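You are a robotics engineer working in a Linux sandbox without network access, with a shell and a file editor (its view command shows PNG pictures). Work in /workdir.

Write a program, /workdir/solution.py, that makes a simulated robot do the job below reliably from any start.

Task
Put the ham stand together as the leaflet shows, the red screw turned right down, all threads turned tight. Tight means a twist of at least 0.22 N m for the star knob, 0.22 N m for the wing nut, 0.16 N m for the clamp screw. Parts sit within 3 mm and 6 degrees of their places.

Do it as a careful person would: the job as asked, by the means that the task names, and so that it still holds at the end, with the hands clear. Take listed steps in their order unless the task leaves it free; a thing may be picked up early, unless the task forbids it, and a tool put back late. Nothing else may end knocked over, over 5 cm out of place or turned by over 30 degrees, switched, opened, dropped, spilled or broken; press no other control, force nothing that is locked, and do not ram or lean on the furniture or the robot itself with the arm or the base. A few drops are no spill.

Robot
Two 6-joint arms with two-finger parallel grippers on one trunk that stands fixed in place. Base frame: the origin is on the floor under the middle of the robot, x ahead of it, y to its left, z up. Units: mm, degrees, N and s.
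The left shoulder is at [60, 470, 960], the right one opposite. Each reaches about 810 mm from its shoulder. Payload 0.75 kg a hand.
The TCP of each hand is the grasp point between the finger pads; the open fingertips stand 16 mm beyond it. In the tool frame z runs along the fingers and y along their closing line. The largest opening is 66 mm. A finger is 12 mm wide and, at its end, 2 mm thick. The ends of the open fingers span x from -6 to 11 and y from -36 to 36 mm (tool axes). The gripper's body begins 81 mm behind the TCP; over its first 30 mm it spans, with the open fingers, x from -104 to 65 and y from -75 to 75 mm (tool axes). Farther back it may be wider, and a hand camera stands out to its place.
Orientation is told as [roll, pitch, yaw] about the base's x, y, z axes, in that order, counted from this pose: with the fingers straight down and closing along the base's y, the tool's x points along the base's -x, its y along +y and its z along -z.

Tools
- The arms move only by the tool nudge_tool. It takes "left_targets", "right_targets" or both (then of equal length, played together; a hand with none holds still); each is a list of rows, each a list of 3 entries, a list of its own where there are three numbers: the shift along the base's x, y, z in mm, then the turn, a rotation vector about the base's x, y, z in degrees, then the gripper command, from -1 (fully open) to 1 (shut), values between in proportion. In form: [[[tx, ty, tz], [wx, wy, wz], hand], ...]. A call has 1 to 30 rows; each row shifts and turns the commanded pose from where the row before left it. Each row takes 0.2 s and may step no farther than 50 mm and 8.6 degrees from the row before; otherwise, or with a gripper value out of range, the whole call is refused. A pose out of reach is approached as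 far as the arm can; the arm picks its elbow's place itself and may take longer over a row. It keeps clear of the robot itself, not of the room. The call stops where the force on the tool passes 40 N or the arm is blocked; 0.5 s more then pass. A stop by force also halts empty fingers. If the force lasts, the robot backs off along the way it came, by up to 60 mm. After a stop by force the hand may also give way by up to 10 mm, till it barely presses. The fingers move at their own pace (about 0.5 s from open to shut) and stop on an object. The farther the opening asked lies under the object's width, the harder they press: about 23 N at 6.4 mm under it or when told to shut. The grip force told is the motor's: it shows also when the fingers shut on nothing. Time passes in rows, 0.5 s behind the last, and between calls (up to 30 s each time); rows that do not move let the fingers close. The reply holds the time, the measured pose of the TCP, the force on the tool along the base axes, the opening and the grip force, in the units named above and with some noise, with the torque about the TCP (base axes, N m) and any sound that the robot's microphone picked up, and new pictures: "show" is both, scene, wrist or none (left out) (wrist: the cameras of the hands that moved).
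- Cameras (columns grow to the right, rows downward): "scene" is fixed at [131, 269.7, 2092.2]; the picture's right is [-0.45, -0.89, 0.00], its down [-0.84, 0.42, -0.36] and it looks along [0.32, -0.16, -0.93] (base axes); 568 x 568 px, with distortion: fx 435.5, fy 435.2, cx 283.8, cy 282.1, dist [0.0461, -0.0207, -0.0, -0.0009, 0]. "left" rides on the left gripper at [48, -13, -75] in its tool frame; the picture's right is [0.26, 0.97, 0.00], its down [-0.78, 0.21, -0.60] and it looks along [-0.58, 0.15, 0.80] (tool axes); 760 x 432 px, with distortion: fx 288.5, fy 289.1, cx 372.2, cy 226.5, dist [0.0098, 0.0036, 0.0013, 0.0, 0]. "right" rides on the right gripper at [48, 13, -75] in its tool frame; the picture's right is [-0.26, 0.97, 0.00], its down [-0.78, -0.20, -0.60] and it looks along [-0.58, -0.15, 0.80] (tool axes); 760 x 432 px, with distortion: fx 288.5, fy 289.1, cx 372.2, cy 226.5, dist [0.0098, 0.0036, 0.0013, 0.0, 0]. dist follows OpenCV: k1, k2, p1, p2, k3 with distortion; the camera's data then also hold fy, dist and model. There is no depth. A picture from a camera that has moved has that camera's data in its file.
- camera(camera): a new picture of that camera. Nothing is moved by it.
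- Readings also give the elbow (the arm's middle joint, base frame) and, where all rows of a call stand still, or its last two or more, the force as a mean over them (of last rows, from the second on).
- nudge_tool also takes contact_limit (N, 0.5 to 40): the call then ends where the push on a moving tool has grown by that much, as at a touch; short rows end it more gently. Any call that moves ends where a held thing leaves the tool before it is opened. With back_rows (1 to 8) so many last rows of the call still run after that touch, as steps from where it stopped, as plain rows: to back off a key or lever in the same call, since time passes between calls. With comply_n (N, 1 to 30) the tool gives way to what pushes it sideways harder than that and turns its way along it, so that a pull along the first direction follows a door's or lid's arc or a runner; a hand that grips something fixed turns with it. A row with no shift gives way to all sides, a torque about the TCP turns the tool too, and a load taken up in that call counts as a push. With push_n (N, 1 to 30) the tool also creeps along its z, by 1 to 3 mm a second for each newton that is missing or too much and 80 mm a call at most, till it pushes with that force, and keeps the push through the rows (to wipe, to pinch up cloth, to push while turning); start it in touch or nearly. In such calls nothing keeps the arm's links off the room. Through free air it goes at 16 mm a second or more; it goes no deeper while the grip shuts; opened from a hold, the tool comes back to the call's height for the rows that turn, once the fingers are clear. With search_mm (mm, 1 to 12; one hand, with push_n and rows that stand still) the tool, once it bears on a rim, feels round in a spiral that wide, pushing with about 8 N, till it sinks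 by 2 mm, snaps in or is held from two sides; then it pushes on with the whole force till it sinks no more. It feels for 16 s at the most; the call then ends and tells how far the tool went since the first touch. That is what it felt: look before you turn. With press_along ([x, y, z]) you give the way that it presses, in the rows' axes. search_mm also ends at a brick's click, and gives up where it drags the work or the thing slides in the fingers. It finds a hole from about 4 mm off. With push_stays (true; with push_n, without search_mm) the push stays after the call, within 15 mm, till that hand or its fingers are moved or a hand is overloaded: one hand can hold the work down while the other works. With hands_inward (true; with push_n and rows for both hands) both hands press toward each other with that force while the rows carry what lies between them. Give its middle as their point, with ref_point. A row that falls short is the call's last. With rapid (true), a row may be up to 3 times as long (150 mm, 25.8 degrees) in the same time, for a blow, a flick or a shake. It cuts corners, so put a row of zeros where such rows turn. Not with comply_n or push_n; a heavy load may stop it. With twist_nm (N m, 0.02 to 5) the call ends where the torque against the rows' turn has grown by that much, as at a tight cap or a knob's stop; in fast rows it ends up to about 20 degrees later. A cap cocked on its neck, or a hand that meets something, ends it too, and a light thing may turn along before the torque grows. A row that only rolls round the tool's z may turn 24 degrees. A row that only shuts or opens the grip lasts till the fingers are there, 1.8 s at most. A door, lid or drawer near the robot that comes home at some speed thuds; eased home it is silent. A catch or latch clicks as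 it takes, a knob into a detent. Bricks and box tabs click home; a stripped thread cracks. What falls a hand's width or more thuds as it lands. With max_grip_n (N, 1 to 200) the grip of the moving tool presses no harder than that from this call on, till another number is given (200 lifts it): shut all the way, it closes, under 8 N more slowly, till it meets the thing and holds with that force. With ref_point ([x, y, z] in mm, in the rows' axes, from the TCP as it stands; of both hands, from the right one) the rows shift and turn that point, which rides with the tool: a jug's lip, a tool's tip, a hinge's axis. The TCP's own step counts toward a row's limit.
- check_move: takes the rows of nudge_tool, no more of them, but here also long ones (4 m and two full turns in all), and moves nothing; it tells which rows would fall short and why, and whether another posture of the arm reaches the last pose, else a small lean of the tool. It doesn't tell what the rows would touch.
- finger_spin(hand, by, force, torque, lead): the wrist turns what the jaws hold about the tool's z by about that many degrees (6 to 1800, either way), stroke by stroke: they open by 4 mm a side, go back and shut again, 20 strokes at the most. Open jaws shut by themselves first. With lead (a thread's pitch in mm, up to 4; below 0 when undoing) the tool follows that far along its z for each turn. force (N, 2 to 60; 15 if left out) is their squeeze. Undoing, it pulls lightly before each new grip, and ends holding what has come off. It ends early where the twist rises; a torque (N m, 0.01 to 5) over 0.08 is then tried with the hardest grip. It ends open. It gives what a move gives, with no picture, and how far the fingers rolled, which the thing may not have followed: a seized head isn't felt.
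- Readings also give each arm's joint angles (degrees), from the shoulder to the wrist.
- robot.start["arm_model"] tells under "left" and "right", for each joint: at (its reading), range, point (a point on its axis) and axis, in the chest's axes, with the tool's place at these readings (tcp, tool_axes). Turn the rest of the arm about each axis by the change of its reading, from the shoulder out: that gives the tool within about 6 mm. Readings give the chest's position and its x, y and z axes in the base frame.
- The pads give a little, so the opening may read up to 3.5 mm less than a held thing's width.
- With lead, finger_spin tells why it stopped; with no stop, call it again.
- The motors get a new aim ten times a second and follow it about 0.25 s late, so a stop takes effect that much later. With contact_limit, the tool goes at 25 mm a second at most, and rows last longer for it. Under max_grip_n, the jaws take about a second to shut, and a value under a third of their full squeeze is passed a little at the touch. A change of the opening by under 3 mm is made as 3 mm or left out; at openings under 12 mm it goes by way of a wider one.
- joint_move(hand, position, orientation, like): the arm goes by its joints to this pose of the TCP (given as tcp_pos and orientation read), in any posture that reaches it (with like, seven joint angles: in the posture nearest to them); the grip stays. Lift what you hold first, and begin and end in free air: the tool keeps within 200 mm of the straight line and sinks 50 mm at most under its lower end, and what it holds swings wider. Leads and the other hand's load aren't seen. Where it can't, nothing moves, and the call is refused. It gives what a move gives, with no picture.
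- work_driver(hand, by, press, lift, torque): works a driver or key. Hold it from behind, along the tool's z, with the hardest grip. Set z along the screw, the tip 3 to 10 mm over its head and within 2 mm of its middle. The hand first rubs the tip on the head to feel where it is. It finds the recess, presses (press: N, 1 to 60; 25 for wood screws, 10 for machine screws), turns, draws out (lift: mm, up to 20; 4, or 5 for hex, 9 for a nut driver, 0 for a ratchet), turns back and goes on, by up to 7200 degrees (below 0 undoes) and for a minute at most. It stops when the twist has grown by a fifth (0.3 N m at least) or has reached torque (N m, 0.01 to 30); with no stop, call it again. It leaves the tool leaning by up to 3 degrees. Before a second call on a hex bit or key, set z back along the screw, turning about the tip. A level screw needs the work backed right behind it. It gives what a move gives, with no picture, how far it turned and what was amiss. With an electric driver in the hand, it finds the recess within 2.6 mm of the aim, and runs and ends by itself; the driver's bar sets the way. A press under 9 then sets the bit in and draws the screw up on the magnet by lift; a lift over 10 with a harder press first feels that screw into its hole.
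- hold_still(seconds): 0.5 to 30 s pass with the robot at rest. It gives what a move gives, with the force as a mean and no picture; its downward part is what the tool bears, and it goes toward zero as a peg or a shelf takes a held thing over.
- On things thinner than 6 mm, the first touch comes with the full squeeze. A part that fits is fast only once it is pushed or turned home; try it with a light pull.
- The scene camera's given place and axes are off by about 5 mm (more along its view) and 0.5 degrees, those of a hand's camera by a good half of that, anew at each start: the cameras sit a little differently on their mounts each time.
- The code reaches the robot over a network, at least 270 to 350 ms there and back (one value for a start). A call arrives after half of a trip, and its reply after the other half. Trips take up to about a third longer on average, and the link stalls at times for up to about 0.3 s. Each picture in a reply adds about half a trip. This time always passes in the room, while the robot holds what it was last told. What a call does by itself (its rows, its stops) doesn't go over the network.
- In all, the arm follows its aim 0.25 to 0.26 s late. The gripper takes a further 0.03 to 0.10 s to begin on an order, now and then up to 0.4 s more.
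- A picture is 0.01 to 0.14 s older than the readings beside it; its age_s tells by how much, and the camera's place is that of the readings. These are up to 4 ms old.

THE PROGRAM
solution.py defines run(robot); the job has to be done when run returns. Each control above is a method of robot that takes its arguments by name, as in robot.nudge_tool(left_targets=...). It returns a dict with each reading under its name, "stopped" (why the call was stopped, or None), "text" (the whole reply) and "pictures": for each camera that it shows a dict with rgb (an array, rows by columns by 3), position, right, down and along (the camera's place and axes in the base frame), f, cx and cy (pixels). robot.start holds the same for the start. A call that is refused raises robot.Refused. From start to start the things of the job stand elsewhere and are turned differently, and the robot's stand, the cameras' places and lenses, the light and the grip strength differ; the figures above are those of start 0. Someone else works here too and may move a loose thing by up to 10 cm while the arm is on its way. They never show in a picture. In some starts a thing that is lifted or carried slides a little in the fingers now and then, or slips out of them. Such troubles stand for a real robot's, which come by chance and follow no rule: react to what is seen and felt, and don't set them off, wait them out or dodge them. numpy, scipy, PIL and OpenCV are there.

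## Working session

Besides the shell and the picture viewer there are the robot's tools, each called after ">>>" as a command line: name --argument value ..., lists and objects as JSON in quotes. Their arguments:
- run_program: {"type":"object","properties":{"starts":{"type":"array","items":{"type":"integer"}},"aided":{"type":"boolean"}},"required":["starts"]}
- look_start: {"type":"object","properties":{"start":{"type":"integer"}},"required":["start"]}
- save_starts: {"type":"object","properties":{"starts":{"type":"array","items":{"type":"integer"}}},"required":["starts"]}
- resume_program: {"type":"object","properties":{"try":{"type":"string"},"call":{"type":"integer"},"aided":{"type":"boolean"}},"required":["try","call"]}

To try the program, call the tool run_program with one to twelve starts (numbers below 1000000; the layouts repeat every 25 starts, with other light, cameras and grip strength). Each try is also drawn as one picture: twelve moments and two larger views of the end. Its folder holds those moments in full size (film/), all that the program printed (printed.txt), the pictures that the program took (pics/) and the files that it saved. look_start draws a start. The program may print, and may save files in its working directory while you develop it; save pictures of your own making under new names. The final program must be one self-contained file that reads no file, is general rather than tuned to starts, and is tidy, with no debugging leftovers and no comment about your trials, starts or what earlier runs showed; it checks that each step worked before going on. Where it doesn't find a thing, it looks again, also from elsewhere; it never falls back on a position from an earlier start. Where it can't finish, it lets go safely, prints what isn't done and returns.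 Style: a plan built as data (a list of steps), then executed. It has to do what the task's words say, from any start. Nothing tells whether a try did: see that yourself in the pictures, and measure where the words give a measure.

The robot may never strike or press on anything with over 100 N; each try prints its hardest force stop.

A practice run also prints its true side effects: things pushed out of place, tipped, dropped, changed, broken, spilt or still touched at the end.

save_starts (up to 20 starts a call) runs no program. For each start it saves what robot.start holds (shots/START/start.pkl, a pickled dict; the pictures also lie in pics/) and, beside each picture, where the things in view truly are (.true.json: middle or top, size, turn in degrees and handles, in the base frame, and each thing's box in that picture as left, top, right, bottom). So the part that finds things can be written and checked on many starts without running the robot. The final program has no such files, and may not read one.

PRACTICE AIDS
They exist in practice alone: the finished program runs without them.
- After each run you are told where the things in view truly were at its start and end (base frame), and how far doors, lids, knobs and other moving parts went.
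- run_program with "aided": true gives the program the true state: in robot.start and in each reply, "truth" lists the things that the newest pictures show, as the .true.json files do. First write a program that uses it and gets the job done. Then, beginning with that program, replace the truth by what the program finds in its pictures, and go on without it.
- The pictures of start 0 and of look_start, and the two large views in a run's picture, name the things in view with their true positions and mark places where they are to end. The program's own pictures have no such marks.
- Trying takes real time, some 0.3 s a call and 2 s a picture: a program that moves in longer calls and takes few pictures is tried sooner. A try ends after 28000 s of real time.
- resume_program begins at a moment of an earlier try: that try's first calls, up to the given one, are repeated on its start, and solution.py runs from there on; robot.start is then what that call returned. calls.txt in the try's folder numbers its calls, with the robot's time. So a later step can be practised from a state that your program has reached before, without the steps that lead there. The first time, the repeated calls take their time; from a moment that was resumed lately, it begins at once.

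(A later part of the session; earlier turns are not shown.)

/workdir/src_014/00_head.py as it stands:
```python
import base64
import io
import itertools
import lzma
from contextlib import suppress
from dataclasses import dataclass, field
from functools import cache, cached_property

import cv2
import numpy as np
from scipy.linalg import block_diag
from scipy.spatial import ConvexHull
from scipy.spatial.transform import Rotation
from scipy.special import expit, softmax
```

```bash
cd /workdir; cat lab3.py; cat label.py; ls data | wc -l; du -sh data runs; df -h . | tail -1
```

```text
# usage: lab3.py RUN...  labels the views of dev runs (rec.pkl) into data/ ; poses kept in runs/RUN/lab.pkl
from label import *
import dev,collections
cv2.setNumThreads(1)
View.border=grad_border
def load(run,R,n):
    v=shot(run,R,n); h=v.shot['held']
    if h and v.opening>h[2]['width']-5: v.opening=max(v.opening,h[2]['width']-.5)
    return v
def pivot(v,T): return inverse(v.pose)@T
def rows_fit(rows,centre,spread,reach,gone=np.zeros(6)):
    slope=np.c_[rows[:,3:6],np.radians(np.cross(rows[:,:3]-centre,rows[:,3:6]))]; off,trust,length,blur=rows[:,6:].T; prior=np.diag(np.array(spread,float)**-2); step=np.zeros(6)
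    for tol in (1,.5,.3):
        w=trust*length/10/blur**2/(1+((off-slope@step)/np.maximum(tol*reach,1.2*blur))**2); step=np.linalg.solve(slope.T@(slope*w[:,None])+prior,slope.T@(w*off)-prior@gone)
    return step
def support(kind,T,views,bl):
    r=misfits({kind:PARTS[kind]},T,views,.8,bl)
    return float((r[:,7]/(1+(r[:,6]/(1.5*r[:,9]))**4))@(r[:,8]/r[:,9])/((r[:,8]/r[:,9]).sum()+1e-9))
def label_run(run):
    run,_,cut=run.partition(':'); R=rec(run); S=R['shots'][:int(cut or 9999)]; WB=R['WB']; N=len(S); first=next(s['no'] for s in S if not s['tag'].startswith('find_board'))
    known=next(s for s in S if s['parts'] and s['step'] is not None); ep=collections.defaultdict(list); seg=collections.Counter(); was={}; keys=[]
    V=cache(lambda n:load(run,R,n)); V=__import__('functools').lru_cache(40)(lambda n:load(run,R,n))
    for s in S[first:]:
        parts=s['parts'] if s['step'] is not None else known['parts']; hid=s['held'] and s['held'][0]; tool=s['pose']@inverse(s['mount']); bel=[]
        for k,T,seated,i in parts:
            if i==hid: T=tool@inverse(s['held'][1])
            for f in s['fits']:
                if f[0]==k and f[2] and norm(f[1][:3,3]-T[:3,3])<40 and (f[2]!='held' or i==hid): T=f[1]
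            turning=seated and s['step'] is not None and k==PLAN[int(s['step'])].kind and any(f[2]=='thread' for f in s['fits']) and norm(T[:2,3]-PLAN[int(s['step'])].seat[:2,3])<15
            state=(i==hid,turning and s['no'])
            if was.get(i,state)!=state and not (was[i][1] and not turning): seg[i]+=1
            was[i]=state; bel.append((k,T,i,i==hid))
        tr=[t for t in s['truth'] if t['name'] in KIND]; used=set()
        for t in tr:
            k=KIND[t['name']]; c=np.array(t['centre'])-WB; C=[b for b in bel if b[0]==k and b[2] not in used]
            b=min(C,key=lambda b:norm(apply(b[1],PARTS[k].middle)-c),default=None)
            if b and norm(apply(b[1],PARTS[k].middle)-c)>30: b=None
            if b: used.add(b[2])
            if b and b[3]: key=('h',k,b[2],seg[b[2]])
            else:
                sig=np.r_[c,t['yaw']*(PARTS[k].symmetry>0 or t['tilt']%180>0),t['tilt']]; key=next((q for q in keys if q[1]==k and abs(wrap(np.array(q[2])-sig)).max()<1.1),None)
                if not key: key=('t',k,tuple(sig)); keys.append(key)
            ep[key].append((s['no'],t,b and b[1]))
        for k,T,i,h in bel:
            if i not in used and sum(KIND[t['name']]==k for t in tr)<KIT[k]: ep[('h' if h else 'b',k,i,seg[i])].append((s['no'],None,T))
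    for key,E in list(ep.items()):      # split holds that slid
        if key[0]=='h' and all(t for n,t,T in E):
            c=[apply(inverse(S[n]['pose']),t['centre']-WB) for n,t,T in E]; cut=[0]
            for j in range(1,len(E)):
                if norm(c[j]-np.mean(c[cut[-1]:j],0))>2.6: cut.append(j)
            if len(cut)>1:
                del ep[key]
                for a,b in zip(cut,cut[1:]+[len(E)]): ep[key+(a,)]=E[a:b]
    stand=[(BOARD,np.eye(4)),(POSTS,np.eye(4)),(FURNITURE,np.eye(4))]; items=collections.defaultdict(list); rough=collections.defaultdict(list)
    for key,E in ep.items():
        for n,t,T in E:
            if T is not None: rough[n].append((key,PARTS[key[1]],T))
    for key,E in ep.items():
        k=key[1]; sh=PARTS[k]; n,t,B=E[-1]; model={k:sh}; loose=t is None
        if key[0]=='h':
            views=[copy_view(V(n)) for n,t,T in E][:8]; cands=[]
            for v in views: v.pose=np.eye(4)
            for n,t,T in E[:8]:
                if t: X=min((nearest_twin(k,X,T) for X in truth_poses(t,WB)),key=lambda X:norm(turn_vector(inverse(X)@T)),default=T); cands.append(inverse(S[n]['pose'])@X)
                else: cands.append(inverse(S[n]['pose'])@T)
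            cands=[nearest_twin(k,X,cands[0]) for X in cands]; M=cands[0]
            for j,X in enumerate(cands[1:]): M=blend(M,X,1/(j+2))
            cands=[M,inverse(S[E[0][0]]['pose'])@E[0][2]]; bl=[]; spread=(.5,.5,.7,.7,.7,.7)
        else:
            c=apply(B,sh.middle) if loose else t['centre']-WB; ns=sorted((n for n,_,_ in E),key=lambda n:norm(S[n]['pose'][:3,3]-c)); views=[]
            for m in ns:
                loc=apply(inverse(S[m]['pose']),c)
                if loc[2]>20 and abs(loc[0])<1.3*loc[2] and -.8*loc[2]<loc[1]<.7*loc[2] and V(m).shows(apply(B if B is not None else pose(c-sh.middle),sh.corners)).mean()>.3: views.append(V(m))
                if len(views)>=7: break
            cands=[B] if loose else truth_poses(t,WB)+([shifted(B,c-apply(B,sh.middle))] if B is not None and t['tilt']%180 and abs(angle(B[:3,2],EZ)-t['tilt'])<4 else [])
            if loose and sh.symmetry and B[2,2]>.95: cands=[B@spun(EZ,a) for a in range(0,360//sh.symmetry,15)]
            bl=stand+[(s2,T) for q,s2,T in rough[ns[0]] if q!=key and q[0]!='h' and norm(T[:3,3]-c)<120]; spread=(.6,.6,.6,.8,.8,.8)
        if loose: spread=(1.5,1.5,1.5,3,3,5)
        fits=[refine(model,X,views,spread,(2.5,1.5,1,.8) if loose else (1.5,1,.8),bl) for X in cands]
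        sc=[support(k,f.pose,views,bl)+.04*(j==0 and key[0]=='h') for j,f in enumerate(fits)]; j=int(np.argmax(sc)); T=fits[j].pose
        if os.environ.get('VERB') and (sc[j]<.45 or loose) and views: print(run,key[0],k,E[0][0],E[-1][0],'loose'*loose,'%.2f'%sc[j],flush=True)
        for n,t,_ in E: items[n].append(dict(kind=k,pose=S[n]['pose']@T if key[0]=='h' else T,held=key[0]=='h',loose=loose,score=sc[j]))
    L0=known['scenery'][0]; TL=fit_rigid(LEAFLET_STAND,L0); out={}
    TL=refine({'leaflet':LEAFLET},TL,[V(n) for n in range(first,first+24,2)],(3,3,.3,.05,.05,1),(5,3,2,1.5)).pose
    board=np.eye(4)
    for n in range(first,N):
        if 'sweep' in S[n]['tag'] and (n%8 if S[n]['step'] is not None else n%2): continue
        v=copy_view(V(n)); it=items[n]; eye=v.pose[:3,3]; allb=[(PARTS[i['kind']],i['pose']) for i in it]
        near=[i for i in it if norm(i['pose'][:3,3]-eye)<330 and v.shows(apply(i['pose'],PARTS[i['kind']].corners)).any()]
        def others(i): return stand+[(PARTS[o['kind']],o['pose']) for o in near if o is not i]
        if S[n]['step'] is not None:
            P0=v.pose; tot=np.zeros(6)
            for reach in (1.8,1):
                rows=np.vstack([misfits({i['kind']:PARTS[i['kind']]},i['pose'],[v],reach,others(i)) for i in near if not i['held']]+[misfits(STAND,board,[v],reach,[(PARTS[o['kind']],o['pose']) for o in near])])
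                rows[:,8]*=np.minimum(1,(120/norm(rows[:,:3]-eye,axis=1))**2); st=rows_fit(rows,eye,(.5,.5,.5,.15,.15,.15),reach,tot); tot+=st; v.pose=inverse(shifted(about(eye,st[3:]),st[:3]))@v.pose
            for i in it:
                if i['held']: i['pose']=v.pose@inverse(P0)@i['pose']
        un=[(Shape([LEAFLET_STAND]),TL)]
        for i in near:
            sh=PARTS[i['kind']]
            if not i['held'] and norm(i['pose'][:3,3]-eye)<220: i['pose']=refine({i['kind']:sh},i['pose'],[v],(.25,.25,.25,.3,.3,.3),(1,),others(i)).pose
            if i['loose'] and (i['score']<.33 or support(i['kind'],i['pose'],[v],others(i))<.22) or i['kind']=='nut' and i['held'] and i['score']<(.45 if i['loose'] else .25): i['bad']=True; un.append((Shape([box(*zip(sh.middle-sh.radius-3,sh.middle+sh.radius+3))] if sh.radius<30 else [box(*zip(sh.low-8,sh.high+8))]),i['pose']))
        lost=any(sum(i['kind']==k for i in it)<KIT[k] for k in KIT)
        L=render(v,[(i['kind'],PARTS[i['kind']],i['pose']) for i in it]+[('leaflet',LEAFLET,TL)],un,((-150,-660),(280,-50)) if lost else None); out[n]=dict(pose=v.pose,items=it,opening=v.opening)
        busy=S[n]['step'] is not None and PLAN[int(S[n]['step'])].kind
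        if not (busy=='nut' and int(run[:3])==14 and n%3): save(f'{run}_{n:03d}',v,L)
    pickle.dump(out,open(f'runs/{run}/lab.pkl','wb'))
def copy_view(v):
    import copy; v.covered; v.clear; return copy.copy(v)
def fit_rigid(A,B):
    a,b=A.mean(0),B.mean(0); U,_,W=np.linalg.svd((B-b).T@(A-a)); Rm=U@np.diag([1,1,np.linalg.det(U@W)])@W; return pose(b-Rm@a,Rm)
if __name__=='__main__':
    for run in sys.argv[1:]: t0=time.time(); label_run(run.split('/')[-1]); print(run,int(time.time()-t0),flush=True)
from dev import *
KINDS=['']+list(PARTS)+['board','post','leaflet']
FENCE=Shape(FITTINGS[-4:]); BLOCK=[(Shape([p]),np.eye(4)) for p in WORKPLACE+FITTINGS[:-4]]; VAGUE=[(Shape([p]),np.eye(4)) for p in CLUTTER[3:]]
def cast(v,R,sh,T):
    """depth image of a shape, in its bounding window"""
    d=np.full(R.shape[:2],np.inf,'f'); back=inverse(T); eye=apply(back,v.pose[:3,3])
    for piece,pl in zip(sh.pieces,sh.planes):
        loc=v.local(apply(T,piece))
        if loc[:,2].max()<5: continue
        x0,y0,x1,y1=0,0,*v.size
        if loc[:,2].min()>5: u=v.pixels(loc); m=3+np.ptp(u,axis=0).max()*.02; x0,y0=np.clip(u.min(0)-m,0,v.size).astype(int); x1,y1=np.clip(u.max(0)+m,0,v.size).astype(int)
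        if x1<=x0 or y1<=y0: continue
        r=(R[y0:y1,x0:x1].reshape(-1,3)@back[:3,:3].T.astype('f')).T; en=np.zeros(r.shape[1],'f'); lv=np.full(r.shape[1],np.inf,'f')
        for p in pl.astype('f'):
            s=p[:3]@r; h=np.float32(p[:3]@eye+p[3])
            with np.errstate(all='ignore'): t=-h/s
            if h>0: en=np.maximum(en,np.where(s<0,t,np.inf))
            else: lv=np.minimum(lv,np.where(s>0,t,np.inf))
        np.minimum(d[y0:y1,x0:x1],np.where(en<lv,en,np.inf).reshape(y1-y0,x1-x0),out=d[y0:y1,x0:x1])
    return d
def render(v,things,unsure=(),lost=None):
    """label image: class | 16*hole ; 64 = ignore ; 128 = finger.  things: (kind, shape, pose)"""
    gy,gx=np.mgrid[:v.size[1],:v.size[0]]; R=v.rays(np.c_[gx.ravel(),gy.ravel()]).reshape(gx.shape+(3,)).astype('f')
    depth=np.full(gx.shape,np.inf,'f'); L=np.zeros(gx.shape,np.uint8); eye=v.pose[:3,3]
    for sh,T in BLOCK: depth=np.minimum(depth,cast(v,R,sh,T)+1.5)
    for k,sh,T in list(things)+[('board',BOARD,np.eye(4)),('board',FENCE,np.eye(4)),('post',POSTS,np.eye(4))]:
        d=cast(v,R,sh,T); m=d<depth
        if not m.any(): continue
        depth[m]=d[m]; L[m]=KINDS.index(k); back=inverse(T); e=apply(back,eye)
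        if sh.mouths:
            ii=np.nonzero(m); X=e+(R[ii]@back[:3,:3].T)*d[ii][:,None]
            for rim,f in sh.mouths:
                if (e-rim.mean(0))@f<=0: continue
                c=np.nonzero((abs(X[:,2]-rim[0,2])<.05)&(X[:,:2]>rim.min(0)[:2]).all(1)&(X[:,:2]<rim.max(0)[:2]).all(1))[0]
                if len(rim)>4: c=c[norm(X[c,:2]-rim.mean(0)[:2],axis=1)<np.ptp(rim[:,0])/2]
                L[ii[0][c],ii[1][c]]|=16
    for sh,T in VAGUE: L[(cast(v,R,sh,T)<depth-12)&(L>0)&(L!=15)]|=64
    for sh,T in unsure: L[(cast(v,R,sh,T)<depth+1)&(L!=15)]|=64
    if lost is not None:
        G=eye+R*((15-eye[2])/np.minimum(R[...,2:],-1e-6)); L[(L==0)&(G[...,:2]>lost[0]).all(-1)&(G[...,:2]<lost[1]).all(-1)]|=64
    L[v.covered>0]=128
    return L
COL=np.array([(0,0,0),(0,255,255),(255,128,0),(128,255,128),(255,255,0),(0,128,255),(255,0,255),(255,0,0),(0,255,0),(255,255,255),(128,0,255),(0,128,128),(255,128,128),(128,96,0),(128,200,255),(90,90,60)],np.uint8)
def show(rgb,L):
    c=COL[L&15].copy(); c[(L&16)>0]//=3; c[(L&64)>0]=(70,0,0); c[L==128]=(0,0,90); return cv2.addWeighted(rgb,.5,c,.6,0)
def save(name,v,L):
    os.makedirs('/workdir/data',exist_ok=True); cv2.imwrite(f'/workdir/data/{name}.jpg',v.rgb,[cv2.IMWRITE_JPEG_QUALITY,96]); cv2.imwrite(f'/workdir/data/{name}.png',L)
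if __name__=='__main__':
    ims=[]
    for run in RUNS[int(sys.argv[1])::2]:
        D,arms,V=loadal(run); P=pickle.load(open(f'runs/{run}/parts1.pkl','rb')); TL=pickle.load(open(f'runs/{run}/leaf2.pkl','rb'))
        n={k:sum(p['kind']==k for p in P) for k in PARTS}; moved={'36':'knob','38':'yoke'}.get(run[-2:])
        th=[(p['kind'],PARTS[p['kind']],p['pose']) for p in P]+[('leaflet',LEAFLET,TL)]
        un=[(Shape([LEAFLET_STAND]),TL)]+[(Shape([box(*zip(sh.low-3,sh.high+3))]),T) for k,sh,T in th if k==moved]
        for i,v in enumerate(V):
            if not v.arm: continue
            L=render(v,th,un,((-150,-660),(280,-50)) if n['screw']<1 or n['nut']<2 else None); save(f'{run}_{i:03d}',v,L)
            if i%9==5 and len(ims)<12: ims.append(show(v.rgb,L))
    if sys.argv[1]=='0': sheet(ims,3,.66)
5440
311M	data
5.5G	runs
/dev/vda        252G  8.0G   74G  10% /
```

```bash
cd /workdir; cat src/00_head.py src/10_geometry.py src/20_shapes.py
```

```text
import base64
import io
import itertools
import lzma
from contextlib import contextmanager, suppress
from dataclasses import dataclass, field
from functools import cache, cached_property

import cv2
import numpy as np
from scipy.linalg import block_diag
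from scipy.spatial import ConvexHull
from scipy.spatial.transform import Rotation
from scipy.special import expit, softmax

# ---------------------------------------------------------------------------------------------
# Geometry. Poses are 4 x 4 matrices; lengths are mm. The world frame lies on the counter under
# the middle of the stand's board, x across the board away from the robot, y along it, z up.
# ---------------------------------------------------------------------------------------------
EX, EY, EZ = np.eye(3)
norm = np.linalg.norm


def unit(v):
    return v / np.maximum(norm(v, axis=-1, keepdims=True), 1e-12)


def turn(vector):
    """The rotation matrix of a rotation vector in degrees."""
    return cv2.Rodrigues(np.radians(np.asarray(vector, float)))[0]


def turn_vector(rotation):
    return np.degrees(Rotation.from_matrix(rotation[..., :3, :3]).as_rotvec())


def pose(position=(0, 0, 0), rotation=np.eye(3)):
    matrix = np.eye(4)
    matrix[:3, :3], matrix[:3, 3] = rotation, position
    return matrix


def spun(axis, degrees):
    return pose(rotation=turn(np.asarray(axis, float) * degrees))


def inverse(matrix):
    return pose(-matrix[:3, :3].T @ matrix[:3, 3], matrix[:3, :3].T)


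def apply(matrix, points):
    return np.asarray(points, float) @ matrix[:3, :3].T + matrix[:3, 3]


def shifted(matrix, offset):
    moved = matrix.copy()
    moved[..., :3, 3] += offset
    return moved


def backed(tool, distance):
    """A tool drawn back along its fingers."""
    return shifted(tool, -distance * tool[..., :3, 2])


def about(point, vector):
    """The motion that turns the world about a point by a rotation vector."""
    rotation = turn(vector)
    return pose(point - rotation @ point, rotation)


def blend(first, second, share):
    rotation = turn(share * turn_vector(second[:3, :3] @ first[:3, :3].T)) @ first[:3, :3]
    return pose(first[:3, 3] + share * (second[:3, 3] - first[:3, 3]), rotation)


def angle(a, b):
    return np.degrees(np.arccos(np.clip(np.sum(unit(a) * unit(b), axis=-1), -1, 1)))


def swing(a, b):
    """The shortest rotation vector that takes direction a to direction b."""
    axis = np.cross(a, b)
    if norm(axis) < 1e-9:
        axis = np.cross(a, EX if abs(a[0]) < 0.9 else EY)
    return unit(axis) * angle(a, b)


def heading(direction):
    return np.degrees(np.arctan2(direction[1], direction[0]))


def wrap(degrees, period=360):
    return (degrees + period / 2) % period - period / 2


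def box(xs, ys, zs):
    return np.array(list(itertools.product(xs, ys, zs)), float)


def lathe(profile, at=(0, 0), sides=28):
    """A convex body of revolution from (radius, height) pairs."""
    a = np.arange(sides) * 2 * np.pi / sides
    grow = 2 / (1 + np.cos(np.pi / sides))
    return np.concatenate([np.c_[at[0] + grow * r * np.cos(a), at[1] + grow * r * np.sin(a), np.full(sides, z)]
                           for r, z in profile])


def plate(outline, half):
    """A convex outline in the x-z plane, extruded to both sides along y."""
    return np.array([(x, y, z) for x, z in outline for y in (-half, half)], float)


def prism(outline, low, high):
    return np.array([(x, y, z) for x, y in outline for z in (low, high)], float)


def rounded(half_x, half_y, radius):
    a = np.radians(np.arange(0, 91, 22.5))
    return [(sx * (half_x - radius + radius * np.cos(t)), sy * (half_y - radius + radius * np.sin(t)))
            for sx in (-1, 1) for sy in (-1, 1) for t in a]


def copies(piece, count):
    return [apply(spun(EZ, 360 * k / count), piece) for k in range(count)]


def star(tip, valley, low, high):
    """A six-lobed grip."""
    edge = [(0, tip), (6, tip - 0.12 * (tip - valley)), (14, tip - 0.5 * (tip - valley)), (30, valley)]
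    lobe = [(r * np.cos(np.radians(a)), s * r * np.sin(np.radians(a))) for a, r in edge for s in (-1, 1)]
    return copies(prism(lobe + [(0, 0)], low, high), 6)


def bore(x, radius, z, up, y=0.0):
    """The mouth of a round hole: its rim and the way it faces."""
    return lathe([(radius, z)], (x, y)), up * EZ


def through(xs, radius, height):
    return [bore(x, radius, z, up) for x in xs for z, up in ((0, -1), (height, 1))]


def planes_of(piece):
    planes = ConvexHull(piece).equations
    return planes[np.unique(planes.round(5), axis=0, return_index=True)[1]]


def edges_of(piece, spacing):
    """Short stretches of a convex piece's edges: the middle, the stretch and the two faces' planes of each."""
    hull, rows = ConvexHull(piece), []
    for face, k in itertools.product(range(len(hull.simplices)), range(3)):
        other = hull.neighbors[face, k]
        if other > face and hull.equations[face, :3] @ hull.equations[other, :3] < 0.99999:
            rows += [np.r_[row, hull.equations[face], hull.equations[other]]
                     for row in stretches(*piece[np.delete(hull.simplices[face], k)], spacing)]
    return np.array(rows)


def stretches(start, stop, spacing):
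    count = int(norm(stop - start) / spacing) + 1
    return [np.r_[start + (stop - start) * (k + 0.5) / count, (stop - start) / count] for k in range(count)]


def skin(pieces, spacing):
    """Points that cover the surfaces of convex pieces, their corners among them."""
    points = [np.vstack(pieces)]
    for piece in pieces:
        for a, b, c in piece[ConvexHull(piece).simplices]:
            steps = int(2 * max(norm(b - a), norm(c - a), norm(c - b)) / spacing) + 1
            u, v = np.mgrid[:steps + 1, :steps + 1].reshape(2, -1) / steps
            points.append((a + np.outer(u, b - a) + np.outer(v, c - a))[u + v < 1.0001])
    points = np.vstack(points)
    return points[np.unique(np.floor(points / spacing), axis=0, return_index=True)[1]]


def carry(poses, points):
    """Points as each of many poses places them."""
    return np.swapaxes(poses[..., :3, :3] @ points.T + poses[..., :3, 3:], -1, -2)


def cross_matrix(vectors):
    return -np.cross(vectors[..., None, :], np.eye(3))


# ---------------------------------------------------------------------------------------------
# The kit. A part's frame has its origin in the middle of its underside and z up as it is built in.
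# ---------------------------------------------------------------------------------------------
@dataclass
class Shape:
    """A union of convex pieces."""
    pieces: list
    mouths: list = field(default_factory=list)
    symmetry: int = 1       # turns about z that leave it the same; 0 for a round thing
    flips: bool = False     # whether it is the same upside down
    hollow: tuple = (0, 0)  # half the size of a cavity that is open at the top

    def __post_init__(self):
        self.corners = np.vstack(self.pieces)
        self.planes = [planes_of(piece) for piece in self.pieces]
        self.low, self.high = self.corners.min(0), self.corners.max(0)
        self.middle = (self.low + self.high) / 2
        self.radius = norm(self.corners - self.middle, axis=1).max()

    @cached_property
    def bulk(self):
        """The middle of its volume."""
        return np.average([piece.mean(0) for piece in self.pieces], axis=0,
                          weights=[ConvexHull(piece).volume for piece in self.pieces])

    @cached_property
    def skin(self):
        points = skin(self.pieces, 4.0)
        return points[(abs(points[:, :2]) >= self.hollow).any(1) | (points[:, 2] < 2)]

    @cached_property
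    def edges(self):
        return np.vstack([edges_of(piece, 1.5 + self.radius / 40) for piece in self.pieces])

    @cached_property
    def rims(self):
        """Short stretches of the mouths' rims: the middle, the stretch, the way out of the hole and the way it faces."""
        rows = [np.r_[row, unit(row[:3] - rim.mean(0)), facing] for rim, facing in self.mouths
                for a, b in zip(rim, np.roll(rim, -1, 0)) for row in stretches(a, b, 2.5)]
        return np.reshape(rows, (-1, 12))

    def hit(self, origin, rays):
        """How far along each ray from one point the shape is met."""
        nearest = np.full(len(rays), np.inf)
        for planes in self.planes:
            slope = rays @ planes[:, :3].T
            reach = -(planes[:, :3] @ origin + planes[:, 3]) / np.where(abs(slope) < 1e-9, 1e-9, slope)
            enter, leave = np.where(slope < -1e-9, reach, 0).max(1), np.where(slope >= -1e-9, reach, np.inf).min(1)
            nearest = np.where(enter < leave, np.minimum(nearest, enter), nearest)
        return nearest

    def distance(self, points):
        """How far points lie outside the shape (below zero: inside), at least."""
        return np.min([(points @ p[:, :3].T + p[:, 3]).max(-1) for p in self.planes], axis=0)


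def square_mouth(half_x, half_y, z, y=0.0):
    return np.array([(1, 1, 0), (-1, 1, 0), (-1, -1, 0), (1, -1, 0)]) * (half_x, half_y, 0) + (0.0, y, z), EZ


WING = [(6, 1), (11.4, 1.7), (18.3, 8.5), (20, 15), (18, 19), (13, 19.6), (7.2, 10)]
PARTS = {
    'ring': Shape([lathe([(19, 0), (19, 10)])], through([0], 4.6, 10), 0, True),
    'column': Shape([lathe([(15, 0), (15, 12), (12, 14.5)]),
                     lathe([(12, 14.5), (13.6, 22), (15, 30), (14.4, 40), (12.9, 52), (12.5, 65)]),
                     lathe([(12.5, 65), (15, 68), (15, 80)])], through([0], 4.6, 80), 0),
    'sleeve': Shape([lathe([(9, 0), (9, 30)])], through([0], 4.6, 30), 0, True),
    'yoke': Shape(copies(plate([(64, 0), (64, 28), (32, 28), (9, 11), (9, 0)], 13), 2)
                  + [box((-9, 9), (-13, 13), (0, 11))], through([-48, 48], 4.8, 28), 2),
    'bar': Shape([box((-64, 64), (-13, 13), (0, 12))],
                 through([-48, 48], 4.8, 12) + through([0], 4.3, 12), 2, True),
    'knob': Shape([lathe([(9, 0), (9, 16.3)])] + star(17, 13.2, 16.3, 27), [bore(0, 4.3, 0, -1)], 6),
    'screw': Shape([lathe([(3.1, 0), (3.9, 0.8), (3.9, 24.5)]), lathe([(8, 24.5), (8, 32.8)])]
                   + star(15, 11.2, 32.8, 43.1), [], 6),
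    'foot': Shape([box((-60, 60), (-22, 22), (0, 8)), box((-12, 12), (-12, 12), (8, 28))],
                  through([-44, 44], 4.8, 8) + [square_mouth(6.5, 6.5, 28)], 2),
    'nut': Shape([lathe([(8, 0), (8, 10)])] + copies(plate(WING, 1.4), 2), through([0], 4.2, 10), 2),
    'cradle': Shape([box((-6, 6), (-6, 6), (0, 25))]
                    + copies(plate([(0, 24), (50, 51), (48, 55), (0, 30)], 18.5), 2), [], 2),
    'dish': Shape([np.vstack([prism(rounded(55, 28, 7), 4, 18), prism(rounded(52, 25, 6), 0, 0)])], [], 2, hollow=(52.5, 25.5)),
    'pin': Shape([lathe([(5, 0), (6, 1), (6, 59), (5, 60)])], [], 0, True),
}

# The ways a part may be found lying, as the direction in its frame that points up.
UP, DOWN, SIDE = (0, 0, 1), (0, 0, -1), (0, 1, 0)
LIES = {'ring': [UP, SIDE], 'column': [UP, DOWN, SIDE], 'sleeve': [UP, SIDE], 'yoke': [UP, DOWN, SIDE],
        'bar': [UP, SIDE], 'knob': [UP, DOWN, SIDE], 'screw': [UP, DOWN, SIDE, (1, 1, 0)], 'foot': [UP, DOWN, SIDE, (1, 0, -4)],
        'nut': [UP, DOWN, SIDE, (1, 1.7, 0), (-1, 1.7, 0)], 'cradle': [UP, DOWN, SIDE, (-1.1, 0, 1)],
        'dish': [UP], 'pin': [UP, SIDE]}


def attitudes(kind, ups, step):
    """The distinct rotations, so many degrees apart, in which one of these directions of a part points up."""
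    found, symmetry = [], PARTS[kind].symmetry
    for up in unit(np.array(ups, float)):
        period = 360 if abs(up[2]) < 1 else 360 / symmetry if symmetry else step
        found += [turn(yaw * EZ) @ turn(swing(up, EZ)) for yaw in np.arange(0, period, step)]
    return found


MAT_TOP, DECK = 8.0, 33.0
ROD_Y, ROD_X, ROD_TOP = 155.0, 48.0, 205.5
STUD_Y, STUD_X, STUD_TOP = -145.0, 44.0, 53.0
PIN_Y, PIN_X = -62.0, 55.0
RECESS_Y = 34.8
BOARD = Shape([box((-75, 75), (-200, 200), (MAT_TOP, DECK))],
              [bore(x, 6.6, DECK, 1, PIN_Y) for x in (-PIN_X, PIN_X)] + [square_mouth(29, 56, DECK, RECESS_Y)])
RODS, STUDS = ([lathe([(4, DECK), (4, top - 0.8), (3.2, top)], (side * x, y), 20) for side in (-1, 1)]
               for x, y, top in ((ROD_X, ROD_Y, ROD_TOP), (STUD_X, STUD_Y, STUD_TOP)))
POSTS = Shape(RODS + STUDS)
LEAFLET = Shape([plate([(-96.5, 0), (-95.5, 0), (53, 260), (52, 260)], 210)])     # its printed face
LEAFLET_STAND = plate([(-98, 0), (98, 0), (52, 266)], 212)

# One finger of a shut gripper, and the rest of the hand, in the tool's frame.
FINGER = [np.vstack([box((-2, 8.5), (0, 2), (16,)), box((-24, 21), (5, 27), (-45,))]),
          np.vstack([plate([(15 + 14 * np.cos(a), -53 + 14 * np.sin(a)) for a in np.radians(range(-30, 111, 20))], 10)
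                     + (0, 15.5, 0), box((-35, 17), (6, 25), (-74,)), box((-30,), (5, 27), (-45,))])]
HAND_BODY = [box((-30, 22), (-75, 75), (-108, -76)), box((22, 65), (-24, 24), (-108, -73)),
             box((-125, -57), (-21, 21), (-145, -90)), box((-57, 12), (-21, 21), (-140, -108)),
             lathe([(36, -137), (36, -215)], sides=12)]


def fingers(opening):
    return [(piece + (0, opening / 2, 0)) * (1, side, 1) for side in (-1, 1) for piece in FINGER]
```

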